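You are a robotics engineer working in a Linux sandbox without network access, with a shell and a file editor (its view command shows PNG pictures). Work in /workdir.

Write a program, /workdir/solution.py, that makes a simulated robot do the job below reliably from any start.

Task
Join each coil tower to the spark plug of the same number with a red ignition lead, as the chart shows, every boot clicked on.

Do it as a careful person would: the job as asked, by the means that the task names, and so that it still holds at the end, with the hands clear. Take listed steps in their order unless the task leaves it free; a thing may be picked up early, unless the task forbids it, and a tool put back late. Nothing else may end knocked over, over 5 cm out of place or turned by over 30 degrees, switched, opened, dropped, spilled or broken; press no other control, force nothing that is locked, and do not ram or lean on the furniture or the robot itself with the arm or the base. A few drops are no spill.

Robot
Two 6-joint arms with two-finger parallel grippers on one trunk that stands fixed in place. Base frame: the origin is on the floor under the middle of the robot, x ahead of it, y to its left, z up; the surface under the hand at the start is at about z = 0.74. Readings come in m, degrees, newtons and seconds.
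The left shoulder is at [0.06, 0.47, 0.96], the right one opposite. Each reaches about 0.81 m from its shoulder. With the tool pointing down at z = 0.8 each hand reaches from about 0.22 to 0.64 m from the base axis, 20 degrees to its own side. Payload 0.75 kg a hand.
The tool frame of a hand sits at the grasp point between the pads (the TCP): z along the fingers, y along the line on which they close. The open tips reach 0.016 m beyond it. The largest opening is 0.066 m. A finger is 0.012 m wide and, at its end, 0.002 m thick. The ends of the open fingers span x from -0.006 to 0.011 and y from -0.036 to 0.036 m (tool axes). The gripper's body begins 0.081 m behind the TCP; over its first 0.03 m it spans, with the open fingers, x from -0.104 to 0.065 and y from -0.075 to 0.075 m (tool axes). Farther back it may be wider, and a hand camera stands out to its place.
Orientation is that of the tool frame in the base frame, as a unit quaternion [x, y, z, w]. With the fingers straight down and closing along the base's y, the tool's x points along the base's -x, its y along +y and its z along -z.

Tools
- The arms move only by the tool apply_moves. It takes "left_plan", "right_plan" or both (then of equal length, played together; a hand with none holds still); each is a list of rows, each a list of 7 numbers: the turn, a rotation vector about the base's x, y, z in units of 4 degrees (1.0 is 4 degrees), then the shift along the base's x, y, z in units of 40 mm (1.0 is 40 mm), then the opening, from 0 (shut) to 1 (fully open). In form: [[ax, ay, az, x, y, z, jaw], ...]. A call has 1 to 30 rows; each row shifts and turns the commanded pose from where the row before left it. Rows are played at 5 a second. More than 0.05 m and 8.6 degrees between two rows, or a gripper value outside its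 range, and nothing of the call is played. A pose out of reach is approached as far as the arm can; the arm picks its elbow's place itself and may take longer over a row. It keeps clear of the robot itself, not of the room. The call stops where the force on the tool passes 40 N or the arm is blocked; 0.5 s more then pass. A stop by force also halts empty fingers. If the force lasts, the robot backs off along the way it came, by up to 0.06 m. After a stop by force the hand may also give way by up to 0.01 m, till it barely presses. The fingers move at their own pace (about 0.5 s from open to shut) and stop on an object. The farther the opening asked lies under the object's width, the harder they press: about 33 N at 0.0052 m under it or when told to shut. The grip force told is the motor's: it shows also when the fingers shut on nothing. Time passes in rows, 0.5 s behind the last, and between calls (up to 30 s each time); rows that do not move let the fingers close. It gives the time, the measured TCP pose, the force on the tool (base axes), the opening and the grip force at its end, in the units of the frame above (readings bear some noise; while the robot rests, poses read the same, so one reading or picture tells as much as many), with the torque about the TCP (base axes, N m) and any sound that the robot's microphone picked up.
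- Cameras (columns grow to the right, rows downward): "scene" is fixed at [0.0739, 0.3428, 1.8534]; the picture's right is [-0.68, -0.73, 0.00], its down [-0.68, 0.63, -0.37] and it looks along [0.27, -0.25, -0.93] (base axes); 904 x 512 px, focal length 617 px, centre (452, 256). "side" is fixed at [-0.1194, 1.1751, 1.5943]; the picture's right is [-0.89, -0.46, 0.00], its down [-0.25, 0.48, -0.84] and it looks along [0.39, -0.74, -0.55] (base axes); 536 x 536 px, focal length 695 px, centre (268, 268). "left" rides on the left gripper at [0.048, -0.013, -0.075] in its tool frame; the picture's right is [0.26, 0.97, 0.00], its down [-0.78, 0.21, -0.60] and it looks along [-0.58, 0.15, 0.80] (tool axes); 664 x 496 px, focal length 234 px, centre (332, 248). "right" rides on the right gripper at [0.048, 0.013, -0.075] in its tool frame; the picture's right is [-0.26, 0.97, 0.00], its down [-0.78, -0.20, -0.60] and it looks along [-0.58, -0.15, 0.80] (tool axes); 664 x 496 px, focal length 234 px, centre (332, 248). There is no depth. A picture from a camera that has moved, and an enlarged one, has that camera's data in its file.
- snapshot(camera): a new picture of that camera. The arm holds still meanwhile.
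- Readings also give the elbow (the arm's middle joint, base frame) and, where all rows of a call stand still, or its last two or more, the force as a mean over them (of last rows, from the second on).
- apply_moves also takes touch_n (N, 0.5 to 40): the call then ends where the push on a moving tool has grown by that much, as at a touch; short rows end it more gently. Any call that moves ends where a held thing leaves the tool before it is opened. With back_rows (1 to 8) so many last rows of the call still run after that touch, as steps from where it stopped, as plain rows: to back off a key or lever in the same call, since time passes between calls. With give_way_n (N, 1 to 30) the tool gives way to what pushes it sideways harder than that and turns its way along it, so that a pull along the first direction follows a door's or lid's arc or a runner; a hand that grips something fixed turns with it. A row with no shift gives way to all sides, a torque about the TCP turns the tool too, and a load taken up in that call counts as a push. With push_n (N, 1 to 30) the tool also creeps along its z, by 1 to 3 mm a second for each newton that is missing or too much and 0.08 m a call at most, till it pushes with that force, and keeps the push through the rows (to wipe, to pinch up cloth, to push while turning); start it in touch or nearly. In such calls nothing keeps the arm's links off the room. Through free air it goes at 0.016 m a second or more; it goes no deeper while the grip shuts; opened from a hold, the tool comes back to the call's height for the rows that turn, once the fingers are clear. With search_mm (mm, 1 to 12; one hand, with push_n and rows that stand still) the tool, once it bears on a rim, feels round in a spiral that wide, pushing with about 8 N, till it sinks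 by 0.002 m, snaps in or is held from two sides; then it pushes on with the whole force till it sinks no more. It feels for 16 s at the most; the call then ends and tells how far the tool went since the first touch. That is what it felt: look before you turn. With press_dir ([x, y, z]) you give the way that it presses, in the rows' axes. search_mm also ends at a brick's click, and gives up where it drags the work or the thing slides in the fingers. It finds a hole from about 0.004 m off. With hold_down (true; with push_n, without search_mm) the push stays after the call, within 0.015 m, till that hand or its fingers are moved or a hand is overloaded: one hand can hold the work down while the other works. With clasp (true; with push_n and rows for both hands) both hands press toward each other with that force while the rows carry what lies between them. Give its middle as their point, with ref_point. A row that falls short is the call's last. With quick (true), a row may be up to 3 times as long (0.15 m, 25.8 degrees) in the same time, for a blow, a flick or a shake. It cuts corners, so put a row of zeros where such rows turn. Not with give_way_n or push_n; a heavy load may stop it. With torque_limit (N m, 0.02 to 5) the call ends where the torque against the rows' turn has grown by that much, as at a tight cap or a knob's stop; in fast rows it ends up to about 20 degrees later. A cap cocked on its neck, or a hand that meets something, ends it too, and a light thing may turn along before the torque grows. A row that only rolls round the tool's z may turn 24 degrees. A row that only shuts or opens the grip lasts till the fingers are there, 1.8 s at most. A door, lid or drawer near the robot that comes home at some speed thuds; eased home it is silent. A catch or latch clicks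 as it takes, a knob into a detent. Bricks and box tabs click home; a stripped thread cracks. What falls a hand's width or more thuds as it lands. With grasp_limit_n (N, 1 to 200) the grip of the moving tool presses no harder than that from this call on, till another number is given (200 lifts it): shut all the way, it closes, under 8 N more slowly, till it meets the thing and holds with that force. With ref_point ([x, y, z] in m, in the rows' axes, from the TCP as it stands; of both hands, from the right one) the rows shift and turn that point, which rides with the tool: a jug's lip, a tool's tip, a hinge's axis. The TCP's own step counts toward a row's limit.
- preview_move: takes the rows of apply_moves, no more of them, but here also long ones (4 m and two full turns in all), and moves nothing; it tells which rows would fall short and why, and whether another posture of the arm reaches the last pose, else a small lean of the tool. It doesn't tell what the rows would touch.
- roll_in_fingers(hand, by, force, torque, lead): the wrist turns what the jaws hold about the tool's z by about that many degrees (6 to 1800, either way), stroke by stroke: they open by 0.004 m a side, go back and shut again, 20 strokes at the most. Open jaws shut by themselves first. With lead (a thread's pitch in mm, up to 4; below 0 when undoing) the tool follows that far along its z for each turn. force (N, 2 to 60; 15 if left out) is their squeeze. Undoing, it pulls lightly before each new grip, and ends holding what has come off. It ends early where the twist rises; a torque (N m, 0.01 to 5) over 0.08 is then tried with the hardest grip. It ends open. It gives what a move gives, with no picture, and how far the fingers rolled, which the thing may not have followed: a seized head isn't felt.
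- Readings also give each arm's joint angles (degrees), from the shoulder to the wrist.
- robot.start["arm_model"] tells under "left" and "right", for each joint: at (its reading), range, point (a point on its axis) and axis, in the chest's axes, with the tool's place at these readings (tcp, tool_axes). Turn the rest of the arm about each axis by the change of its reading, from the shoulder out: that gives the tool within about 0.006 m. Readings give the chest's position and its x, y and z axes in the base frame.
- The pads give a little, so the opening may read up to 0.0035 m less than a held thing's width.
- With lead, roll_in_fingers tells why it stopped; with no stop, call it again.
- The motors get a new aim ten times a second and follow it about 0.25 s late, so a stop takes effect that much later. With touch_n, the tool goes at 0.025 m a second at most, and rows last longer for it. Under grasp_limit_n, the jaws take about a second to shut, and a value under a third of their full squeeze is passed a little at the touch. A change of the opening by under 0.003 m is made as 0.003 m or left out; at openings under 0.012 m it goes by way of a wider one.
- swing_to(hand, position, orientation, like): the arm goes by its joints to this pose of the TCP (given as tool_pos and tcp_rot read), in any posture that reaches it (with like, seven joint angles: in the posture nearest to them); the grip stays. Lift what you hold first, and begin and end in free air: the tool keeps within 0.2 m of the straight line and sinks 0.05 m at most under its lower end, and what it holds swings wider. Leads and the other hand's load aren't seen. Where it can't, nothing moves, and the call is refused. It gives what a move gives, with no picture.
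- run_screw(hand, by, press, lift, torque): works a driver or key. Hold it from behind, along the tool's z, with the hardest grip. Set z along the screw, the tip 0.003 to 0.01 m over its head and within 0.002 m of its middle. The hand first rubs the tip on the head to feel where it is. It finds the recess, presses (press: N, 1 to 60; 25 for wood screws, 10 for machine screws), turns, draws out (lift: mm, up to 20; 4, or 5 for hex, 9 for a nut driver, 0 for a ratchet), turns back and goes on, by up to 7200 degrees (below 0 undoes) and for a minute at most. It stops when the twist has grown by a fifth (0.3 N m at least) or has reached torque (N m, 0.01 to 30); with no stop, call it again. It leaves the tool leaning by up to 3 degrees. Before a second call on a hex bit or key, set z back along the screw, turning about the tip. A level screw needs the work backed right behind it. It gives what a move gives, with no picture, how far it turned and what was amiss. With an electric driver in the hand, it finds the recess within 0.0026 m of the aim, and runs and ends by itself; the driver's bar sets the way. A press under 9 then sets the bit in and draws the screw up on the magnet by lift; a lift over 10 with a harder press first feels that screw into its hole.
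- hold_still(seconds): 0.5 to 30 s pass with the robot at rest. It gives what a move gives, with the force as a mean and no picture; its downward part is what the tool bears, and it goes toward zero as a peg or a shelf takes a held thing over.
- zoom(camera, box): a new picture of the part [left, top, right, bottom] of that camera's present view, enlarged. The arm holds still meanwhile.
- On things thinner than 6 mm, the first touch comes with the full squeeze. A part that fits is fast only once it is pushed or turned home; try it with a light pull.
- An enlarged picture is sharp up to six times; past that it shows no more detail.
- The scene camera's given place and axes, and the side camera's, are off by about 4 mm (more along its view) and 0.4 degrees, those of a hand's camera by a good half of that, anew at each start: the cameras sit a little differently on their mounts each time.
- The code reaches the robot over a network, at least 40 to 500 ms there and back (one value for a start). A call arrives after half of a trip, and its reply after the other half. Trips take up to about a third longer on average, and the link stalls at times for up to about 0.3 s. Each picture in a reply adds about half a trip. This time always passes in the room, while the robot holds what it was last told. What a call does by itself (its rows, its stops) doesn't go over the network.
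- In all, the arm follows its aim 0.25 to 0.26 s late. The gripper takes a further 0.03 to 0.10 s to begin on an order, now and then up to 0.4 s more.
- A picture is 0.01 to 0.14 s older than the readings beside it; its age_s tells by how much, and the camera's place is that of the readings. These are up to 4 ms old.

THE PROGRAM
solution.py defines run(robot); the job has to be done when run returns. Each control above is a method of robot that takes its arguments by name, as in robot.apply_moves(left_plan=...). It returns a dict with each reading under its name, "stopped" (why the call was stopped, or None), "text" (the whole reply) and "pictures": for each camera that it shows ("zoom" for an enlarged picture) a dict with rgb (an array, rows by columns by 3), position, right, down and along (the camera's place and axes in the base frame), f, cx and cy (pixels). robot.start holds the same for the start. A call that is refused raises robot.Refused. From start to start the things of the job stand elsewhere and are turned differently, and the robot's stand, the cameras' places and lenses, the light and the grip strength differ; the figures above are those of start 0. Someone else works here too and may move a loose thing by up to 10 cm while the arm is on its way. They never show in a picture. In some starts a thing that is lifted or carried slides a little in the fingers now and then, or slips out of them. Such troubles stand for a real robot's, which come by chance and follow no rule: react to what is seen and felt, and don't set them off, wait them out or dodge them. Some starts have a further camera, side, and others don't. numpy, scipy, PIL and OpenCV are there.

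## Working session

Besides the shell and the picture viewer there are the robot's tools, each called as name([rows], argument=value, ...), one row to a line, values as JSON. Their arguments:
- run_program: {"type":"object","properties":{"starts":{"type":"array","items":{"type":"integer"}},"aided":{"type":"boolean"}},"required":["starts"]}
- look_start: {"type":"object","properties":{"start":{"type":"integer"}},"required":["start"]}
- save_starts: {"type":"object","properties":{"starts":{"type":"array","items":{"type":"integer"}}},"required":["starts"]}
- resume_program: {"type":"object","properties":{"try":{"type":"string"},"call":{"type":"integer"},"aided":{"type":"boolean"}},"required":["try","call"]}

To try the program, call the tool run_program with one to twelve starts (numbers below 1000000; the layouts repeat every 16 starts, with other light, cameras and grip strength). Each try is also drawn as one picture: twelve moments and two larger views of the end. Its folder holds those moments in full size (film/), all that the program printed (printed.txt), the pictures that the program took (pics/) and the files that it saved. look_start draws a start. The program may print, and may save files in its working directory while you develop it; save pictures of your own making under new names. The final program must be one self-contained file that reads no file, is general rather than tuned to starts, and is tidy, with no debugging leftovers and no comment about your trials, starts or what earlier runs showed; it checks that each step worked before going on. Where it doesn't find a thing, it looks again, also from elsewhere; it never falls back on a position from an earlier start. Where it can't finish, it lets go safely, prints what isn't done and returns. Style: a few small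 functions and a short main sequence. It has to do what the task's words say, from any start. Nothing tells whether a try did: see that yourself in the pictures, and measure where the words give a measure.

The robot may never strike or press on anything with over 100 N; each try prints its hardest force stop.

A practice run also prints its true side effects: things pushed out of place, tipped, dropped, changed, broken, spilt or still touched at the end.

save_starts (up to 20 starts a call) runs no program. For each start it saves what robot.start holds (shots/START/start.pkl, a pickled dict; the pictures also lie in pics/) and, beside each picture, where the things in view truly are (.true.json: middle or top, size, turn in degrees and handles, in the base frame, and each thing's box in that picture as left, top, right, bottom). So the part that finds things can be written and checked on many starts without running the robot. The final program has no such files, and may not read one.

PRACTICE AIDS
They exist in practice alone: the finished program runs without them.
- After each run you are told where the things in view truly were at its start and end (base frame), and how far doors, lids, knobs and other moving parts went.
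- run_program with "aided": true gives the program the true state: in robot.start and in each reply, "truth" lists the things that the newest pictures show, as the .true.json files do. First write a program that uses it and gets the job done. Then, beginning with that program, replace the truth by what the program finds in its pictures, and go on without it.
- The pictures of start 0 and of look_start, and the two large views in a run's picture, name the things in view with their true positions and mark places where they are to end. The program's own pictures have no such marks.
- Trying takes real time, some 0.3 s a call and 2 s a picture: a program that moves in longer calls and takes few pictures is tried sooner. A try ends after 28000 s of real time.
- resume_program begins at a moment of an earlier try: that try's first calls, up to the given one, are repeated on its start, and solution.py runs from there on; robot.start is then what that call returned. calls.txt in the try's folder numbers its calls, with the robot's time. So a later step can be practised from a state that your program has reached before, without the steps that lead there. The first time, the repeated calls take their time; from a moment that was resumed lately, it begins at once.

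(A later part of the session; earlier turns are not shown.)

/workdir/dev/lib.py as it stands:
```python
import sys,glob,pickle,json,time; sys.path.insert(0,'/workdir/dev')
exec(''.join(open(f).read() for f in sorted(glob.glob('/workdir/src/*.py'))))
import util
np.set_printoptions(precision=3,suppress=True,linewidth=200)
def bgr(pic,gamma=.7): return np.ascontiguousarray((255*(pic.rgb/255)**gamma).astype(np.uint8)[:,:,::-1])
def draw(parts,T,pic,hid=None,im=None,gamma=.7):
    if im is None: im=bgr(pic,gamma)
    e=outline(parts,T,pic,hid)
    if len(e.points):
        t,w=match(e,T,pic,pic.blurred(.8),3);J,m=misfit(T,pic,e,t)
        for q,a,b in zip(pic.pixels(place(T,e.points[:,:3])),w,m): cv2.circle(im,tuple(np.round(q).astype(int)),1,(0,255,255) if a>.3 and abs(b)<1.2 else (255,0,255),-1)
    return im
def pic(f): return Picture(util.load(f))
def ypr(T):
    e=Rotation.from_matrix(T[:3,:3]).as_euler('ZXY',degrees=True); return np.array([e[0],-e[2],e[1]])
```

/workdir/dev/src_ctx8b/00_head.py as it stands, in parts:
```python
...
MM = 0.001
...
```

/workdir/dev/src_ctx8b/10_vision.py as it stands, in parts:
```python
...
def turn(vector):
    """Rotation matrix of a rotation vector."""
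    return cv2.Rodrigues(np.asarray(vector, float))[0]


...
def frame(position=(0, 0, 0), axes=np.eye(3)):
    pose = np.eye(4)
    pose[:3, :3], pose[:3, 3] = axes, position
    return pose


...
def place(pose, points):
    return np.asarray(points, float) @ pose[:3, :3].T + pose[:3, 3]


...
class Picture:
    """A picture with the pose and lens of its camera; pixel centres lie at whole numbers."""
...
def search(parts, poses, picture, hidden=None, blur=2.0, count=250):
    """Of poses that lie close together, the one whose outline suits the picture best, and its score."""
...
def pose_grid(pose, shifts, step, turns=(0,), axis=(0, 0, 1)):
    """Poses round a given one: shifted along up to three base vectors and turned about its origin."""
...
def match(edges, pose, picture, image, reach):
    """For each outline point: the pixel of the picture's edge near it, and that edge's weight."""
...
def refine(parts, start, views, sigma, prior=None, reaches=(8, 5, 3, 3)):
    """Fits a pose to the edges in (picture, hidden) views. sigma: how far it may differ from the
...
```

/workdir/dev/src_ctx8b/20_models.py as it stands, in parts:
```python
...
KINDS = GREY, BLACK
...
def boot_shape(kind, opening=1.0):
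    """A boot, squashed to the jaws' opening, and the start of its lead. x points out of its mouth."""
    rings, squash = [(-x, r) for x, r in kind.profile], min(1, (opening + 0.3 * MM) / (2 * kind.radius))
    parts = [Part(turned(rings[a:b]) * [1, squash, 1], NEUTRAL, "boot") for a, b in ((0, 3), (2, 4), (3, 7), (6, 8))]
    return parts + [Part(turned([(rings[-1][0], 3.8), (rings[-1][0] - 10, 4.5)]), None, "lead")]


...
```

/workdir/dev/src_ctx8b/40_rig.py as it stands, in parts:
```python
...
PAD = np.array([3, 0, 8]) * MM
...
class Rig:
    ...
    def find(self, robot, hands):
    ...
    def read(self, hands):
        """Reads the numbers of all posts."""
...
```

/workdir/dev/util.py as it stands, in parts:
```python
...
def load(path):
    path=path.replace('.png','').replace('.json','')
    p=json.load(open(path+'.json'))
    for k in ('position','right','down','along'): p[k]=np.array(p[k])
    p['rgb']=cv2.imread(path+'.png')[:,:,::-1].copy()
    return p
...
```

```bash
cd /workdir; for s in 100 107 97; do echo "== $s"; grep -B22 -A62 -m1 "PRESS_ON" runs/032_start$s/trace.txt | grep "push\|PRESS\|STOP\|held\|aim" | sed 's/  */ /g' | cut -c1-92 | awk 'NR%2==1 || /PRESS|STOP|snap|held|aim| 0 \[/'; done
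```

```text
== 100
 push 435 4 [ 8.9 -0.3 0.3] [ 0.1 0.1 -4.2] [-9.6 10.3 0.8] 0.017 
 push 437 8 [14.6 -0.8 0.6] [ 0. 0.5 -4.6] [-14.2 8.6 0.5] 0.017 
 push 439 12 [21.7 -1.4 0.6] [-0.2 0.4 -4.3] [-18.9 9.9 1.9] 0.017 
 push 441 16 [22.8 -1.5 0.5] [ 0. -0.1 -4.1] [-26.1 13.7 4.5] 0.017 
 push 443 20 [23.2 -1.6 0.4] [-0.1 -0.1 -4.1] [-30.6 14.8 2.8] 0.017 
 push 445 24 [22.9 -0.7 0.9] [-0.1 -0.1 -3.8] [-1.1 -0.6 -0.2] 0.017 
 push 447 28 [23. -0.8 0.9] [-0.5 0.4 -3.5] [-4.9 6.1 1.6] 0.017 
 push 449 32 [23. -0.8 0.8] [-0.6 0.5 -3.3] [-3. 1. 1.8] 0.017 
 push 451 36 [22.9 -1. 1. ] [-0.8 0.7 -3.3] [-5.2 4.5 -3.8] 0.017 
 push 453 40 [23. -1.1 1.2] [-1. 1. -3.] [-6.2 3.5 -3.7] 0.017 
 push 455 44 [22.9 -1.3 1.6] [-1.3 1.4 -2.6] [-6. 7.1 -5.6] 0.017 
 push 456 0 [22.6 -1.6 0.6] [ 0.6 -0.7 -2.5] [ 0.7 22.5 9.2] 0.017 
PRESS_ON plug 1
 push 469 4 [22.3 2.1 0.6] [ 0.3 -0.2 0.2] [-6.8 -1.7 0.7] 0.0112 
 push 471 8 [22.4 2.1 0.4] [ 0.2 -0.4 0.2] [-10. -2.2 0.8] 0.0112 
 push 473 12 [22.4 2. 0.3] [ 0.3 -0.4 0.2] [-13.8 -3.9 0. ] 0.0112 
 push 475 16 [22.7 1.8 0.3] [ 0.1 -0.2 0.1] [-23.5 -7. 1.4] 0.0112 
 push 477 20 [22.8 1.9 0.2] [ 0.1 -0.2 0.1] [-22.9 -2.1 0.9] 0.0112 
 push 479 24 [23.5 1.8 0. ] [-0. -0.2 0.2] [-20.9 -0.6 -1. ] 0.0112 
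 push 481 28 [23.7 1.9 -0.1] [ 0.1 -0.2 0.1] [-24.5 -3.6 -1.1] 0.0112 
 push 483 32 [23.9 1.9 -0.2] [ 0.3 -0.1 -0. ] [-26.3 -5.5 -0.5] 0.0112 
 push 485 36 [24.4 2.1 -0. ] [ 0.3 0. -0. ] [-26.9 -5.1 -2.8] 0.0112 
 push 487 40 [25.3 2.4 0.1] [ 0.7 0.5 -0.3] [-31.7 -12.4 -1. ] 0.0112 
 push 489 44 [26.1 2.4 0.2] [ 0.9 0.7 -0.5] [-33.3 -15.2 -1.7] 0.0112 
 push 490 0 [26.1 2.5 -0.9] [0.4 0.1 0.2] [-3.7 -3.7 1.7] 0.0112 
PRESS_ON plug 1
 push 503 4 [21.4 2.1 0.4] [-0. -0.2 0.1] [-5.4 -0.3 1.7] 0.0056 
 push 505 8 [21.4 2.3 0.2] [-0. -0.2 0.3] [-9.7 1.3 1. ] 0.0056 
 push 507 12 [21.4 1.8 -0. ] [-0.4 -0.4 0.2] [-17.4 -5.7 1.2] 0.0056 
 push 509 16 [21.5 1.9 -0.1] [-0.2 -0.3 0.1] [-19.9 -4.8 0.9] 0.0056 
 push 511 20 [21.7 1.7 -0.1] [-0.4 -0.4 0.1] [-21.9 -3. 0.5] 0.0056 
 push 513 24 [21.8 1.9 -0.2] [-0.3 -0.4 0.1] [-24.3 -3.9 0.7] 0.0056 
 push 515 28 [22. 2. -0.2] [-0.3 -0.4 0.1] [-26.9 -5.8 0.3] 0.0056 
 push 517 32 [22.4 2.1 -0.3] [-0.1 -0.2 -0.1] [-27.5 -7.2 -0.6] 0.0056 
 push 519 36 [23.3 2.4 0.1] [-0.2 -0. 0.1] [-27. -7.6 -1.2] 0.0058 
 push 521 40 [24.1 2.6 0.3] [ 0.1 0.2 -0.2] [-30.3 -9.8 -1.4] 0.0058 
 push 523 44 [25.1 3.1 0.6] [ 0.8 0.6 -0.5] [-33.4 -15.3 -1. ] 0.0058 
 push 524 0 [25. 2.2 -1.3] [ 0.1 -0.1 0. ] [-1.7 -1.1 1.2] 0.0056 
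PRESS_ON plug 1
 push 537 4 [23. 2.4 0.3] [ 0.3 -0.1 0.1] [-6.8 -3.7 1.5] 0.0058 
 push 539 8 [23.6 2.5 0.3] [ 0.1 -0. 0.2] [-9.7 -1.6 -0.5] 0.0058 
 push 541 12 [24.5 3. 0.6] [0.2 0.1 0.2] [-14.4 -3.8 1.1] 0.0058 
 push 543 16 [24.9 2.8 0.3] [ 0.2 -0. 0.1] [-20.9 -6.7 1.4] 0.0058 
 push 545 20 [25.1 2.5 -0.2] [ 0.2 -0.1 0. ] [-26. -7.8 1.5] 0.0058 
 push 547 24 [25.3 3. -0.1] [0.3 0. 0.1] [-24.3 -3.8 1. ] 0.0058 
 push 549 28 [25.4 2.8 -0.2] [ 0.2 0. -0. ] [-29.4 -10.8 2. ] 0.0058 
== 107
held 43 0.48 0.25 [12.7 -0.7 19.4] [-2. 22.2 0.7] 0.04
held 47 0.59 0.51 [ 0.2 -0.3 -5.6] [ 0.5 9.1 -0.1] 0.0
aim 48 tower 2 0.57 [ 0.5 -0.3 0.6] [0. 0.2 0. ]
 push 342 4 [ 7.9 -0.8 0. ] [ -0.2 0.4 -14.2] [-5.2 4.9 2.2] 0.0166 
STOP 343 stopped in row 1 (left hand): the held thing left the tool; the commanded pose is n
 push 344 0 [ 9.2 -2.2 3.9] [ -0.2 0.7 -14.7] [ 4.4 -5.1 2.8] 0.0 
PRESS_ON tower 2
 push 356 2 [13.4 -2. 1.9] [-0.2 0.2 0.1] [-2.5 0.3 1.1] 0.0 
 push 358 6 [36.2 16.5 6.8] [1.8 1. 0.3] [-5.1 9.5 1.1] 0.0 
 push 359 0 [21.6 3.1 3.8] [0.4 0.5 0.3] [-2.2 2.7 2.3] 0.0 
PRESS_ON tower 2
 push 372 4 [31.9 10.9 2.8] [ 1.2 0.6 -0.6] [-5.2 8.1 2. ] 0.0 
 push 373 0 [24.7 4. 0.7] [ 0.3 0.1 -0.3] [-5.6 7.6 1.3] 0.0 
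held 52 0.42 0.14 [11.7 -0.9 18.6] [-1.4 20.5 0.5] 0.03
held 56 0.61 0.48 [ 0.4 -0.5 -5. ] [-0.6 12.2 0.1] 0.0
held 60 0.78 0.83 [ 0.3 -0.1 -4.5] [-0.2 0.8 0. ] 0.0
aim 61 tower 2 0.68 [-1.6 0.8 0. ] [ 0. -0.4 -0. ]
 push 455 2 [ 7.7 -0.3 0.6] [ 0.2 0.1 18.2] [-3.7 -2. 0.4] 0.0187 
 push 457 6 [11. 0.8 0.2] [ 0.3 0.2 17.9] [-12. -8.4 2.3] 0.0187 
 push 459 10 [13.8 1.1 -0.1] [ 0.4 0.2 18. ] [-12. -2.7 -0.3] 0.0187 
 push 461 14 [15.3 1.4 -0.1] [ 0.4 0.1 17.9] [-20.3 -7.9 1. ] 0.0187 
 push 463 18 [16.1 1.7 -0.1] [ 0.4 -0. 17.9] [-24.1 -7.8 2.4] 0.0187 
 push 465 22 [18. 1.8 -0.1] [ 0.7 0.4 17.8] [-22.9 -6.1 1.7] 0.0187 
 push 466 24 [20.6 1.8 -0.2] [ 0.5 0.5 17.8] [-27.5 -10.5 1.7] 0.0187 snap
 push 467 26 [20.8 2. -0.2] [ 0.5 0.2 17.6] [-30.5 -13. 1.8] 0.0187 
 push 468 0 [20.9 1.1 0.3] [ 0.2 0.1 17.9] [-5.1 -4.7 8.8] 0.0187 
held 64 0.66 0.78 [-0. 0.1 0.9] [-0. 0.8 0. ] 0.0
aim 65 tower 1 0.69 [-0.1 -0.1 0.6] [0. 0. 0.]
 push 498 2 [8. 0.3 0.7] [ 0.2 -0.5 -0.1] [-6.7 4.6 0.8] 0.0187 
 push 500 6 [11.9 0. 0.5] [-0. -0.4 -0.1] [-7. 1. 1.] 0.0187 
== 97
held 16 0.83 0.57 [-0.7 -0.4 -9.5] [ 0.2 1. -0. ] 0.0
aim 17 plug 1 0.69 [ 0.9 -0.4 0.3] [ 0.1 0. -0.2]
 push 61 2 [ 6.6 -0.1 0.4] [0.4 0.1 0. ] [-4.3 -2.3 0.8] 0.018 
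 push 63 6 [10. -0.6 -0.6] [0.4 0.1 0. ] [-8.1 -3.3 0.9] 0.018 
 push 65 10 [16.2 -0.1 1.4] [0.4 0.4 0.4] [-9.1 -0.9 0. ] 0.018 
 push 67 14 [17.9 0.5 0.9] [0.4 0.2 0.1] [-17. -3.4 0.7] 0.018 
 push 69 18 [18.9 0.6 0.3] [0.3 0. 0.2] [-22.1 -5.1 -0.6] 0.018 
 push 71 22 [20.3 0.7 0. ] [0.3 0. 0.2] [-23.2 -2.9 -0.4] 0.018 
 push 73 26 [22.4 0.8 -0.4] [0.5 0.1 0.1] [-26.5 -3.7 -1.1] 0.018 
 push 75 30 [27.2 0.9 0.1] [0.3 0.5 0.4] [-27.1 -4. -3. ] 0.0177 
STOP 77 stopped in row 1 (right hand): the held thing left the tool; the commanded pose is n
 push 77 0 [ 76.1 -38.9 15.1] [-3.6 3.4 0.9] [-1.7 -1.7 0.6] 0.0 
PRESS_ON plug 1
 push 90 4 [21.3 0.6 -0.8] [-0.3 -0.1 -0.1] [-9.2 -2.7 1.4] 0.009 
 push 92 8 [21.4 0.5 -0.8] [-0.3 -0.1 -0.1] [-12.6 -3.8 1.3] 0.009 
 push 94 12 [21.6 0.5 -0.8] [-0.3 -0.1 -0.1] [-14.8 -2.9 1.2] 0.009 
 push 96 16 [21.7 0.4 -0.8] [-0.3 -0.1 -0.1] [-18.6 -3.1 0.7] 0.009 
 push 98 20 [23. 0.4 -0.1] [-0.5 0.1 0.1] [-18.7 1.3 0.8] 0.009 
 push 99 22 [26.5 -0.4 1.2] [-0.2 0.3 0.2] [-22.8 -3. 0.4] 0.0087 snap
 push 100 24 [28.6 -0.8 1.4] [-0.4 0.5 0.2] [-28.4 -6.3 1.6] 0.0087 
 push 101 0 [25.8 0.7 -0.8] [-0.4 -0. 0.1] [-3.3 -2.2 0.3] 0.0055 
held 21 0.6 0.78 [-1. 0.5 1.6] [ 0.9 0.9 -0. ] 0.0
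aim 22 tower 1 0.76 [ 1.1 -1.5 1.3] [-0.1 -0. 0.1]
 push 129 2 [ 7.7 -0.2 0.1] [-0.1 0.1 -0.1] [-2.5 2.9 2.1] 0.0194 
 push 131 6 [12. -1.9 0.6] [-0.3 0.3 -0.4] [-9. 3. -0.2] 0.0191 
 push 133 10 [16.1 -2.6 1.1] [-0.4 0.4 -0.4] [-16.5 6.2 0.2] 0.0191 
 push 135 14 [19.8 -3.2 0.8] [-0.3 0.3 -0.2] [-20.2 7.4 1.3] 0.0191 
 push 136 16 [21.6 -3.4 0.8] [-0.6 0.3 -0.4] [-14.4 -1.6 -1.4] 0.0191 snap
 push 137 18 [21.9 -3.6 0.7] [-0.5 0.3 -0.4] [-25.5 10.4 2.4] 0.0191 
 push 138 0 [22. -2.2 0.8] [-0.3 0.1 -0.1] [-7.4 7.6 0.8] 0.0191 
held 25 0.69 0.76 [-0.4 -0.4 1. ] [-1.2 -0.1 0.1] 0.0
aim 26 tower 3 0.59 [-0.7 0.1 -0.6] [-0.1 -0.1 -0.3]
 push 167 2 [ 7. -0.4 0.4] [-0. -0.3 13.9] [-7.3 -5.6 1.1] 0.0186 
 push 169 6 [13.1 0.9 0.9] [ 0. -0. 14.1] [-9.9 -4.1 0.5] 0.0186 
 push 171 10 [15.4 0.7 0.9] [-0.1 -0.4 14. ] [-17.8 -9.9 2.8] 0.0186 
 push 173 14 [19.4 0.6 0.7] [ 0.1 -0.1 14.1] [-16.2 -2.6 0. ] 0.0186 snap
 push 175 0 [20.3 0.8 0.7] [-0.1 -0.4 13.8] [-6.9 -6.7 5.2] 0.0186 
held 30 0.7 0.76 [-2.7 -0.2 -2. ] [ 0.2 -0.8 0. ] 0.0
aim 31 plug 3 0.63 [ 0.9 0. -0. ] [ 0.1 -0.1 -0. ]
 push 204 4 [9.3 0.1 0.6] [ 0.2 -0.3 0.1] [-3.4 0.6 -0.7] 0.0168 
```

```bash
cd /workdir; grep -A22 "push 536" runs/032_start100/trace.txt | sed 's/  */ /g' | cut -c1-90; python3 - <<'E'
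import pickle,glob
for f in sorted(glob.glob('runs/03[12]*/log.pkl')):
    log,_=pickle.load(open(f,'rb'))
    for i,(n,kw,r) in enumerate(log):
        ls=[l for l in r.get('text','').split('\n') if 'reach' in l]
        if ls: print(f[5:17],i+1,ls[0][:10],ls[0][55:170])
log,_=pickle.load(open('runs/032_start100/log.pkl','rb'))
for i in (442,443,444,445,446,456): n,kw,r=log[i-1]; print(i,[round(x,2) for x in kw['left_plan'][0]],len(kw['left_plan']),r['left_joint angles'],r['left_force'],r['left_tool_pos'], r['text'][r['text'].find('chest axes'):][58:300])
E
```

```text
 push 536 2 [22.8 2.1 0.6] [ 0.3 -0. -0. ] [-3.9 -3.3 1.4] 0.0058 
 push 537 4 [23. 2.4 0.3] [ 0.3 -0.1 0.1] [-6.8 -3.7 1.5] 0.0058 
 push 538 6 [23.3 2.3 0.3] [ 0.2 -0.1 0.1] [-9.7 -5.7 0.4] 0.0058 
 push 539 8 [23.6 2.5 0.3] [ 0.1 -0. 0.2] [-9.7 -1.6 -0.5] 0.0058 
 push 540 10 [23.8 2.5 0. ] [ 0.2 -0. 0.1] [-14.6 -7.4 0.7] 0.0058 
 push 541 12 [24.5 3. 0.6] [0.2 0.1 0.2] [-14.4 -3.8 1.1] 0.0058 
 push 542 14 [24.7 3. 0.3] [ 0.2 -0. 0.1] [-14.7 -1.2 0.7] 0.0058 
 push 543 16 [24.9 2.8 0.3] [ 0.2 -0. 0.1] [-20.9 -6.7 1.4] 0.0058 
 push 544 18 [24.9 2.7 -0.1] [ 0.2 -0. 0.1] [-19.8 -0.8 0.8] 0.0058 
 push 545 20 [25.1 2.5 -0.2] [ 0.2 -0.1 0. ] [-26. -7.8 1.5] 0.0058 
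 push 546 22 [25.2 2.9 -0.2] [0.2 0. 0.1] [-21.6 -1.9 1.6] 0.0058 
 push 547 24 [25.3 3. -0.1] [0.3 0. 0.1] [-24.3 -3.8 1. ] 0.0058 
 push 548 26 [25.3 3. -0.1] [0.3 0. 0.1] [-25.8 -7. 0. ] 0.0058 
 push 549 28 [25.4 2.8 -0.2] [ 0.2 0. -0. ] [-29.4 -10.8 2. ] 0.0058 
 push 550 30 [26. 3.1 -0.5] [ 0. -0. -0.1] [-26.3 -5.2 0.3] 0.006 snap
 push 551 32 [26.1 3.3 -0.5] [0.2 0.1 0. ] [-25.1 -2.2 0.8] 0.006 
 push 552 0 [24.1 3.6 -1.8] [ 0.2 -0.4 0. ] [-5.7 -6.8 2.6] 0.0058 
All four leads are clicked on.
442 [0.0, -0.04, 0.08, 0.08, 0.07, 0.02, 0.0] 2 [56.1, 56.5, 0.0, 51.1, -19.1, 58.6, 59.8] [-27.1, 12.2, 4.3] [0.4524, -0.0127, 0.8003] 0005, 0.0001, 1.0]]
443 [-0.0, -0.04, 0.02, 0.04, 0.03, 0.02, 0.0] 2 [56.0, 56.6, 0.0, 50.9, -19.1, 58.7, 59.7] [-30.6, 14.8, 2.8] [0.4527, -0.0127, 0.8003] 0005, 0.0001, 1.0]]
444 [-0.0, -0.04, -0.01, 0.02, -0.0, 0.02, 0.0] 2 [56.0, 56.6, 0.0, 50.9, -19.1, 59.0, 59.7] [-7.0, 9.1, -0.5] [0.4524, -0.0118, 0.8008] 1.0]]
445 [-0.0, -0.04, -0.01, 0.01, -0.0, 0.02, 0.0] 2 [56.0, 56.6, 0.0, 50.9, -19.1, 58.9, 59.6] [-1.1, -0.6, -0.2] [0.4524, -0.0118, 0.8008] 0001, 0.0001, 1.0]]
446 [-0.0, -0.04, -0.01, 0.01, -0.0, 0.02, 0.0] 2 [56.2, 56.5, 0.0, 51.1, -19.8, 58.8, 59.7] [1.5, -3.2, 1.8] [0.4524, -0.0118, 0.8005] 0002, 0.0001, 1.0]]
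456 [0.01, 0.22, -0.13, -0.24, -0.14, -0.09, 0.0] 8 [56.2, 58.2, 0.0, 47.4, -18.9, 62.3, 59.3] [0.7, 22.5, 9.2] [0.4522, -0.0133, 0.8009] .0004, 1.0]]
```

```bash
cd /workdir; python3 - <<'E'
import pickle,glob,re,collections
log,_=pickle.load(open('runs/032_start100/log.pkl','rb'))
for i in range(440,460):
    n,kw,r=log[i-1]
    print(i,r['time_s'],len(kw['left_plan']),[round(x*len(kw['left_plan'])*40,1) for x in kw['left_plan'][0][3:6]],r['left_joint angles'],r['left_force'],r['left_moment'])
print(log[443][2]['text'])
c=collections.Counter()
for f in sorted(glob.glob('runs/03[12]*/log.pkl')):
    log,_=pickle.load(open(f,'rb'))
    for n,kw,r in log:
        for l in r.get('text','').split('\n'):
            if not re.match(r'(left_|right_|time_s|chest)',l): c[re.sub(r'[-\d.]+','#',l)[:110]]+=1
for k,v in c.most_common(20): print(v,k)
E
```

```text
440 609.0 2 [9.8, 5.5, 1.4] [56.1, 56.4, 0.0, 51.3, -19.3, 58.5, 59.9] [-22.3, 9.3, 4.2] [0.11, -0.01, -0.07]
441 610.0 2 [7.8, 5.5, 1.3] [56.1, 56.5, 0.0, 51.2, -19.1, 58.6, 59.9] [-26.1, 13.7, 4.5] [0.01, 0.05, -0.07]
442 611.1 2 [6.7, 5.3, 1.3] [56.1, 56.5, 0.0, 51.1, -19.1, 58.6, 59.8] [-27.1, 12.2, 4.3] [0.14, 0.21, 0.0]
443 612.2 2 [3.5, 2.2, 1.3] [56.0, 56.6, 0.0, 50.9, -19.1, 58.7, 59.7] [-30.6, 14.8, 2.8] [-0.06, -0.02, 0.01]
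444 613.8 2 [1.3, -0.1, 1.4] [56.0, 56.6, 0.0, 50.9, -19.1, 59.0, 59.7] [-7.0, 9.1, -0.5] [-0.07, -0.12, -0.05]
445 614.9 2 [0.7, -0.2, 1.4] [56.0, 56.6, 0.0, 50.9, -19.1, 58.9, 59.6] [-1.1, -0.6, -0.2] [0.05, 0.09, 0.11]
446 616.0 2 [1.1, -0.2, 1.4] [56.2, 56.5, 0.0, 51.1, -19.8, 58.8, 59.7] [1.5, -3.2, 1.8] [0.09, 0.17, 0.08]
447 617.1 2 [1.0, -0.2, 1.3] [56.2, 56.6, 0.0, 51.0, -19.8, 58.8, 59.7] [-4.9, 6.1, 1.6] [-0.06, -0.01, 0.04]
448 618.1 2 [1.1, -0.2, 1.4] [56.2, 56.6, 0.0, 51.1, -20.0, 58.8, 59.7] [-0.1, -2.5, 1.4] [0.11, 0.21, 0.16]
449 619.2 2 [1.0, -0.2, 1.4] [56.3, 56.6, 0.0, 51.1, -20.1, 58.8, 59.7] [-3.0, 1.0, 1.8] [-0.01, 0.05, 0.06]
450 620.3 2 [1.1, -0.3, 1.4] [56.3, 56.6, 0.0, 51.1, -20.1, 58.8, 59.6] [-4.8, 3.6, -3.9] [-0.07, 0.23, 0.05]
451 621.4 2 [0.9, -0.2, 1.4] [56.3, 56.6, 0.0, 51.1, -20.2, 58.8, 59.6] [-5.2, 4.5, -3.8] [-0.08, 0.19, 0.11]
452 622.5 2 [1.0, -0.2, 1.4] [56.4, 56.6, 0.0, 51.2, -20.6, 58.8, 59.7] [-2.1, 0.1, -3.4] [0.15, 0.38, 0.17]
453 623.6 2 [1.0, -0.3, 1.4] [56.4, 56.6, 0.0, 51.2, -20.6, 58.8, 59.7] [-6.2, 3.5, -3.7] [0.0, 0.23, 0.12]
454 624.7 2 [1.0, -0.2, 1.4] [56.4, 56.6, 0.0, 51.2, -20.7, 58.8, 59.7] [-6.8, 6.3, -5.3] [-0.08, 0.26, 0.1]
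455 625.9 2 [0.9, -0.2, 1.4] [56.6, 56.6, 0.0, 51.2, -21.2, 58.9, 59.7] [-6.0, 7.1, -5.6] [0.0, 0.27, 0.19]
456 628.2 8 [-76.8, -44.6, -29.8] [56.2, 58.2, 0.0, 47.4, -18.9, 62.3, 59.3] [0.7, 22.5, 9.2] [0.12, -0.38, 0.12]
457 629.3 1 [0.0, 0.0, 0.0] [57.4, 58.6, 0.0, 47.5, -18.0, 62.0, 59.3] [6.9, 8.3, 4.0] [0.28, -0.07, 0.01]
458 631.0 5 [-15.5, 2.3, 42.2] [59.8, 56.2, 0.0, 50.2, -16.9, 64.2, 59.5] [14.8, -7.4, -9.3] [-0.04, -0.08, -0.12]
459 632.8 6 [0.0, 0.0, 117.0] [64.0, 52.5, 0.0, 31.2, -14.3, 84.3, 53.9] [-2.3, 5.3, -2.6] [-0.01, -0.06, 0.09]
time_s: 613.8
left_tool_pos: [0.4524, -0.0118, 0.8008]
left_tcp_rot: [0.037, 0.981, -0.018, 0.191]
left_force: [-7.0, 9.1, -0.5]
left_moment: [-0.07, -0.12, -0.05]
left_gripper_width: 0.017
left_grasp_force: 25.5
left_joint angles: [56.0, 56.6, 0.0, 50.9, -19.1, 59.0, 59.7]
left_elbow: [0.2181, 0.2349, 1.0761]
right_tool_pos: [0.0691, -0.195, 1.0347]
right_tcp_rot: [-0.015, 0.993, 0.011, 0.116]
right_force: [0.6, -0.3, -0.1]
right_moment: [0.02, -0.04, 0.0]
right_gripper_width: 0.0658
right_grasp_force: 0.1
right_joint angles: [97.7, -16.0, 0.0, 112.9, -13.3, 83.6, 97.5]
right_elbow: [0.063, -0.4951, 1.2649]
left joints allow a turn about the tool's z of: [230.0, -110.0]
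chest position: [-0.0001, 0.0002, 0.9601]
chest axes: [[1.0, 0.0, 0.0], [0.0, 1.0, 0.0], [0.0, 0.0, 1.0]]
3150 right joints allow a turn about the tool's z of: [#, #]
2777 left joints allow a turn about the tool's z of: [#, #]
1416 # times; it has an f, cx and cy of its own
746 stops so far: #, the hardest at # N
257 taken
130 heard: snap
42 stops so far: #
5 stopped in row # (left hand): the force on the tool passed its limit at # N (the readings are from after the s
2 stopped in row # (right hand): the arm was blocked; the commanded pose is now the measured one
2 heard: pop
1 stopped in row # (left hand): the held thing left the tool; the commanded pose is now the measured one
1 stopped in row # (right hand): the held thing left the tool; the commanded pose is now the measured one
```

```bash
cd /workdir/dev; cat > t24.py <<'E'
exec(open('/workdir/dev/lib.py').read())
K={k.name:k for k in KINDS}
def load(c):
    p=Picture.__new__(Picture); p.rgb=c['rgb'].astype(np.float32); p.size=np.array(p.rgb.shape[1::-1]); p.pose,p.f,p.centre=c['cam']
    return p,np.unpackbits(c['hid'])[:p.size.prod()].reshape(p.size[::-1])>0
def new(c,picture,hidden):
    shape,guess,pad=boot_shape(K[c['kind']],c['opening']),c['guess'],place(c['tool'],PAD)
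    fits=[]
    for angle in range(-18,19,6):
        pose=frame(pad,turn(guess[:3,1]*np.radians(angle)))@frame(-pad)@guess
        pose,_=search(shape,pose_grid(pose,[guess[:3,0]*0.014,guess[:3,2]*0.008],MM),picture,hidden,picture.f/130,150)
        fits.append(refine(shape,pose,[(picture,hidden)],[4*MM,MM,3*MM,0.01,4,1.5]))
    return shape,fits
def rel(A,B): D=inv(A)@B; return np.r_[D[:3,3]*1000,ypr(D)[:2]].round(1)
if __name__=='__main__':
    n=0; D=[]; t=time.time()
    for f in sorted(glob.glob('/workdir/dev/held/*.pkl')):
        for c in pickle.load(open(f,'rb')):
            if c['tag']!='held': continue
            p,h=load(c); shape,fits=new(c,p,h); fit=max(fits,key=lambda f:f.share); d=rel(c['pose'],fit.pose); D.append([*d,c['share'],fit.share])
            if c['share']<.62 or abs(d[2])>1.2 or abs(d[4])>2.5: print(f[-14:-4],c['call'],c['kind'],round(c['share'],2),'->',round(fit.share,2),rel(c['guess'],fit.pose),'old',rel(c['guess'],c['pose']),np.round([x.share for x in fits],2))
    D=np.array(D); print(len(D),(time.time()-t)/len(D),np.percentile(D[:,-1],[0,2,10,50]),np.percentile(D[:,-2],[0,2,10,50]),np.percentile(abs(D[:,:5]),[50,90],axis=0))
E
python3 t24.py; cd ..; python3 - <<'E'
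import re,glob,numpy as np
v=[]
for f in glob.glob('/workdir/runs/03[12]*/trace.txt')+glob.glob('/workdir/runs/02[78]*/trace.txt'):
    for l in open(f):
        m=re.match(r'  push (\d+) (\d+) \[.*\] \[.*\] \[ *([-\d.]+)',l)
        if m and int(m[2])>=14: v.append((-float(m[3]),int(m[2]),f[14:26],m[1]))
v.sort(); print([x for x in v if 'start100' not in x[2]][:14])
E
grep -B4 "falls short" runs/032_start95/trace.txt | cut -c1-120
```

```text
31_start89 200 plug 0.55 -> 0.56 [-4.7 -0.8  9.6 -2.2 -3.3] old [-4.5 -0.8  9.5 -2.1 -2.8] [0.2  0.37 0.49 0.56 0.51 0.14 0.11]
2_start100 106 tower 0.22 -> 0.72 [-0.2  0.4  0.5  1.1  0.9] old [-0.3  0.5  6.5  0.8 15.6] [0.19 0.27 0.72 0.72 0.34 0.28 0.28]
2_start103 207 plug 0.11 -> 0.68 [ 3.5 -0.1 -1.8  0.9  2.4] old [-8.9 -0.2 16.9 -0.4 13.8] [0.11 0.25 0.27 0.68 0.57 0.32 0.25]
2_start106 55 tower 0.56 -> 0.57 [-0.5 -0.   1.2 -0.2  0.1] old [-0.2 -0.1  1.1 -0.2  0.4] [0.22 0.31 0.51 0.57 0.23 0.26 0.18]
2_start107 305 tower 0.25 -> 0.58 [ -1.8  -0.5  -4.3  -1.1 -11.4] old [12.7 -0.7 19.4 -2.  22.2] [0.25 0.14 0.24 0.11 0.28 0.58 0.5 ]
2_start107 334 tower 0.51 -> 0.81 [ 0.7  0.3 -9.1  1.6  2.6] old [ 0.2 -0.3 -5.6  0.5  9.1] [0.41 0.51 0.61 0.81 0.38 0.22 0.14]
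2_start107 394 tower 0.14 -> 0.56 [ 0.6 -0.   2.5 -0.  -0.7] old [11.7 -0.9 18.6 -1.4 20.5] [0.14 0.22 0.22 0.56 0.47 0.13 0.16]
2_start107 423 tower 0.48 -> 0.82 [ 1.1  0.1 -9.5  0.6  3.9] old [ 0.4 -0.5 -5.  -0.6 12.2] [0.44 0.53 0.62 0.82 0.35 0.22 0.14]
32_start93 197 plug 0.16 -> 0.52 [-7.7 -0.4 11.3 -1.8 -5.2] old [-10.5   0.3  14.1  -0.3   6.1] [0.1  0.1  0.23 0.52 0.41 0.17 0.12]
32_start93 222 plug 0.23 -> 0.85 [-0.1  0.1  1.6  0.4  0.2] old [-6.   0.9 19.   0.9 15.8] [0.23 0.2  0.12 0.85 0.81 0.29 0.28]
32_start93 251 plug 0.25 -> 0.81 [-2.7 -0.7  1.9 -0.9 -1.3] old [-4.6  0.6 17.2  0.6 16.3] [0.22 0.24 0.51 0.81 0.79 0.39 0.31]
32_start93 276 plug 0.24 -> 0.8 [-0.4 -0.3  2.5 -0.   0.7] old [-6.3  0.9 19.6  0.8 16.1] [0.24 0.19 0.8  0.8  0.78 0.26 0.23]
32_start93 305 plug 0.24 -> 0.82 [-1.8 -0.3  1.7 -0.3 -0.2] old [-4.2  0.2 16.7  0.2 16.1] [0.23 0.25 0.45 0.79 0.82 0.27 0.32]
32_start94 313 tower 0.24 -> 0.5 [-2.6  0.7  5.3  1.9 -0.5] old [-3.3 -0.  12.3  0.  15.1] [0.25 0.27 0.46 0.5  0.49 0.2  0.19]
32_start95 528 plug 0.54 -> 0.54 [-2.5 -0.4  3.6 -0.   0.4] old [-2.5 -0.4  3.6 -0.   0.4] [0.2  0.41 0.48 0.54 0.54 0.3  0.31]
32_start97 54 plug 0.57 -> 0.57 [-0.7 -0.4 -9.5  0.2  1. ] old [-0.7 -0.4 -9.5  0.2  1. ] [0.28 0.32 0.43 0.57 0.53 0.47 0.25]
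142 0.11026647561033007 [0.497 0.554 0.682 0.784] [0.113 0.213 0.56  0.776] [[0.1  0.   0.   0.   0.2 ]
 [0.3  0.1  0.29 0.1  0.9 ]]
[(2.4, 20, '027_start62/', '354'), (3.8, 32, '032_start97/', '76'), (8.3, 16, '032_start94/', '115'), (8.4, 14, '027_start48/', '124'), (10.0, 14, '032_start107', '105'), (10.5, 14, '031_start85/', '95'), (10.5, 14, '032_start97/', '369'), (10.8, 14, '031_start85/', '202'), (11.2, 14, '027_start58/', '86'), (11.5, 14, '028_start79/', '68'), (11.7, 14, '028_start65/', '324'), (11.7, 14, '032_start98/', '365'), (11.9, 14, '028_start72/', '91'), (11.9, 14, '028_start75/', '496')]
partner leads -2.0:#2[-0.32 -0.38] 1.2:#4[ 0.17 -0.04] -4.0:#1[0.43 0.41]
grasp l tower 4 c 1.4   [0.52 0.14] [-0. 22.  0.] SEAT
lying 26 0.82 0.87 [12.6 -6.5  2.4] [-5.4 -1.3  0. ] False
down 150 [-0.5 -0.5 -3.9] [-0.5  0.1  0.2] z 0.7574 w 0.0297 [-7.1  4.7  7.3]
the left hand falls short
```

```bash
cd /workdir && wc -l src/* && cat src/70_steps.py
```

```text
   15 src/00_head.py
  226 src/10_vision.py
   79 src/20_models.py
  204 src/30_hand.py
  144 src/40_rig.py
  140 src/50_overview.py
  171 src/60_plan.py
  214 src/70_steps.py
  145 src/90_main.py
 1338 total


# ---------------------------------------------------------------- handling a boot

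DRAG_HEIGHT, CARRY_HEIGHT, HANGING_HEIGHT = 0.8, 0.845, 1.33
CLEAR_DEPTH, THREADED = -0.08, 0.0065
LOOSE, LEAD_GRIP, MOST_PULL = 0.03, 0.0003, 20


def red_pixels(picture):
    return cv2.blur(colour_layers(picture)[..., RED_SHARE], (9, 9)) > 0.1


def find_boot(hand, view, boot):
    """A boot's exact pose, seen from the hand over it, and whether a lead runs over it or close by."""
    shape, half = boot_shape(boot.kind), boot.kind.length / 2
    middle = ahead(boot.pose, -half)
    picture, hidden = hand.look(middle[:3, 3], 1.8)
    leads, found = red_pixels(picture), []
    for height, pitch in product((0, 0.01, 0.02, 0.03, 0.04), (-14, 0, 14)):
        pose = frame(view.at_level(middle[:3, 3], middle[2, 3] + height), middle[:3, :3] @ heading(0, pitch))
        poses = ahead(pose_grid(pose, 0.012 * np.eye(3)[:2], 2 * MM, range(-15, 16, 5)), half)
        found.append(search(shape, poses, picture, hidden | leads, picture.f / 100, 100))
    found.sort(key=lambda option: -option[1])
    fit = max((refine(shape, pose, [(picture, hidden | leads)], [5 * MM] * 4 + [8, 6], None, (8, 5, 3, 3)) for pose, _ in found[:4]),
              key=lambda fit: fit.share)
    crowded = leads[cover([Part(block((-boot.kind.hold / MM - 12, 0), (-20, 20), (0, 40)), None, "room")], fit.pose, picture)].mean() > 0.02
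    note("fit", "lying", shape, boot.pose, found[0][1], fit, picture, hidden | leads, crowded)  # DEV
    if fit.share < 0.55 or found[0][1] < 0.35:
        raise Trouble("the boot is not where it was seen")
    return fit.pose, crowded


def find_held(hand, kind, held):
    """A held boot's exact pose in the tool's frame."""
    shape, guess, pad = boot_shape(kind, hand.opening), hand.pose @ held, place(hand.pose, PAD)
    picture, hidden = hand.look(place(guess, [-kind.length / 2, 0, 0]), 2.5)
    tilted = [frame(pad, turn(guess[:3, 1] * np.radians(angle))) @ frame(-pad) @ guess for angle in range(-18, 19, 3)]
    poses = np.concatenate([pose_grid(pose, [guess[:3, 0] * 0.014, guess[:3, 2] * 0.008], MM) for pose in tilted])
    pose, score = search(shape, poses, picture, hidden, picture.f / 130, 150)
    fit = refine(shape, pose, [(picture, hidden)], [4 * MM, MM, 3 * MM, 0.01, 4, 1.5])
    body = cover(shape[:2], fit.pose, picture) & ~hidden
    note("fit", "held", shape, guess, score, fit, picture, hidden, round((red_pixels(picture) & body).sum() / (1 + body.sum()), 2))  # DEV
    if fit.share < 0.5 or (red_pixels(picture) & body).sum() > 0.3 * body.sum():
        raise Trouble("the boot does not lie right in the fingers")
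    return inv(hand.pose) @ fit.pose


def part_leads(hand, tool):
    """Comes down onto a boot with the fingers together and opens them there, to push other leads aside."""
    hand.grip(0.002)
    for height in (0.04, 0.021):
        hand.move(raised(tool, height), 0.008)
    hand.grip(LOOSE)


def pick(rig, view, grasp):
    hand, boot, tool = grasp.hand, grasp.errand.boot, grasp.tool
    hand.jaw = LOOSE / FULL_OPENING
    hand.come_over(hover_pose(tool))
    hand.move(hover_pose(tool), 0.02)
    if not grasp.back:
        pose, crowded = find_boot(hand, view, boot)
        exact = pose @ inv(boot.pose) @ tool
        tool = exact if fits(hand, rig, exact, 0) else frame(exact[:3, 3], tool[:3, :3])
        if not fits(hand, rig, tool, 0):
            raise Trouble("the boot lies out of the hand's way")
        if crowded:
            part_leads(hand, tool)
    hand.touch_down(tool)
    note("pose", "down", hand, tool)  # DEV
    hand.grip(0)
    hand.rise(DRAG_HEIGHT if grasp.back else CARRY_HEIGHT)
    note("pose", "lifted", hand, tool)  # DEV
    thinnest, thickest = (LEAD_GRIP, 0.009) if grasp.back else (0.008, 2 * boot.kind.radius + 0.002)
    if not thinnest < hand.opening < thickest:
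        raise Trouble("the grasp failed")


def drawn_back(rig, pose):
    """A pose brought straight back from among the posts or from beside the rig."""
    return frame(rig.pose[:3, 0] * min(0, CLEAR_DEPTH - rig.local(pose)[0])) @ pose


def haul(hand, route):
    for pose in route:
        if norm(hand.reading("force")) > MOST_PULL:
            raise Trouble("the lead is caught")
        hand.move(pose, 0.02)


def carry(rig, grasp, goal, anchored):
    """Takes a boot round the rig's corner and along its front, to a place over a goal."""
    hand, goal = grasp.hand, raised(goal, (DRAG_HEIGHT if grasp.back else CARRY_HEIGHT) - goal[2, 3])
    corner = drawn_back(rig, hand.pose)
    way = goal[:3, 3] - corner[:3, 3]
    axes = heading(trailing_yaw(way[1]) - yaw_of((goal @ grasp.held)[:3, 0])) @ goal[:3, :3]
    route = [frame(corner[:3, 3] + share * way, axes) for share in (0.1, 0.7)]
    if anchored or grasp.back or not all(fits(hand, rig, pose, 0) for pose in route):
        route = [corner]
    haul(hand, route + [goal])


def hoist(rig, hand, goal):
    """Lifts a lead by its boot till it hangs free of the others, lets it down on the hand's side, and goes to a goal."""
    route = [drawn_back(rig, hand.pose)]
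    for share, lift in ((0, 0.2), (0, 0.4), (0.1, 0.6), (0.2, 0.8), (0.3, 1), (1, 1), (1.1, 0.5), (1.1, 0.15)):
        y = route[0][1, 3] + share * (0.35 * hand.side - route[0][1, 3])
        spot = np.array([0.36, y, CARRY_HEIGHT + lift * (HANGING_HEIGHT - CARRY_HEIGHT)])
        route.append(tool_pose(spot, lift * yaw_of(spot - hand.shoulder), PITCH + 50 * lift))
    haul(hand, route + [raised(goal, CARRY_HEIGHT - goal[2, 3])])


def release(hand):
    hand.grip(LOOSE)
    hand.move(hand.pose @ frame([0, 0, -0.045]), 0.01)
    hand.jaw = 1.0


def aim(hand, rig, post, held):
    """Brings a boot close before its post and trims the hand's pose by the view past it."""
    hand.move(frame([0, -0.008 * hand.side, 0]) @ post.tool_for(hand, held, -0.025), 0.008)
    picture, hidden = hand.look(place(post.pose, [0, 0, 0.005]), 2.5)
    hidden |= cover(boot_shape(post.kind), hand.pose @ held, picture, 6)
    fit = refine(rig.shape(), rig.pose, [(picture, hidden)], [3 * MM] * 3 + [0.3] * 3)
    note("aim", rig, post, fit, picture, hidden)  # DEV
    if fit.share > 0.35:
        hand.trim = hand.error(fit.pose, rig.pose)


def push_home(hand, post, held):
    """Presses a boot along its post ever harder, till it has clicked, has missed the post or slides in the fingers."""
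    axis = post.pose[:3, 0]
    depths = [post.depth(hand.pose @ held)] * 2
    with suppress(Trouble):
        for force in range(2, 46, 2):
            last = hand.snapped
            hand.exert((force - 2 * last) * axis, (depths[-1] - depths[-2]) * axis)
            note("push", force, hand, post, held)  # DEV
            depths.append(post.depth(hand.pose @ held))
            if last or (force >= 10 and depths[-1] < THREADED) or depths[-1] > post.kind.seat + 0.004:
                break
    post.booted = hand.snapped or post.depth(hand.pose @ held) > THREADED
    with suppress(Trouble):
        hand.exert(0 * axis)
    note("push", 0, hand, post, held)  # DEV


def seat(hand, rig, post, held):
    for _ in range(3):
        hand.trim = np.zeros(6)
        hand.move(post.tool_for(hand, held, -0.07), 0.01)
        held = find_held(hand, post.kind, held)
        aim(hand, rig, post, held)
        for depth in (-0.012, -0.006, 0, 0.005):
            hand.move(post.tool_for(hand, held, depth), 0.004)
        push_home(hand, post, held)
        if post.booted:
            return
    raise Trouble(f"the boot does not go onto {post}")


def take_on_post(hand, tool):
    """Grips a boot that is on its post."""
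    hand.jaw = LOOSE / FULL_OPENING
    hand.come_over(tool @ frame([0, 0, -0.045]))
    for height in (0.045, 0.02, 0.008, 0.001):
        hand.move(tool @ frame([0, 0, -height]), 0.01)
    hand.grip(0)


def press_on(post):
    """Takes a boot that has stuck on its post by the tail, where it cannot slide, and presses it home."""
    hand, held = post.hands[0], ahead(usual_hold(post.kind), post.kind.length - post.kind.hold + 0.003)
    take_on_post(hand, post.tool_for(hand, held, post.kind.seat - 0.007))
    push_home(hand, post, held)
    release(hand)


def pull_off(hand, post, held):
    """Pulls a held boot ever harder, till it pops off its post or slides out of the fingers."""
    axis, depths = post.pose[:3, 0], [post.depth(hand.pose @ held)] * 2
    for step in range(18):
        hand.exert(-min(4 + 3 * step, 37) * axis, (depths[-1] - depths[-2]) * axis)
        note("push", -step, hand, post, held)  # DEV
        depths.append(post.depth(hand.pose @ held))
        if hand.hears("pop"):
            post.booted = post.clicked = False
            return hand.exert(0 * axis, -0.06 * axis)
        if hand.opening < 0.012:
            break
    hand.exert(0 * axis)
    release(hand)
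    raise Trouble(f"the boot does not come off {post}")


def set_down(hand, rig):
    """After a mishap: brings what the hand still holds down to the table, clear of the rig."""
    hand.rise(TABLE + POST_HEIGHT)
    x, y, z = hand.pose[:3, 3]
    hand.move(drawn_back(rig, hand.pose if z < 0.9 else tool_pose([x, y, CARRY_HEIGHT], 0, PITCH)), 0.015)
    hand.touch_down(raised(hand.pose, TABLE + 0.022 - hand.pose[2, 3]))


def withdraw(hand, rig):
    """Leaves a hand empty and parked, whatever it was doing."""
    if hand.jaw == 0 and hand.opening > LEAD_GRIP:
        with suppress(Trouble):
            set_down(hand, rig)
    for _ in range(3):
        with suppress(Trouble):
            if hand.jaw == 0:
                release(hand)
            return hand.park()
```

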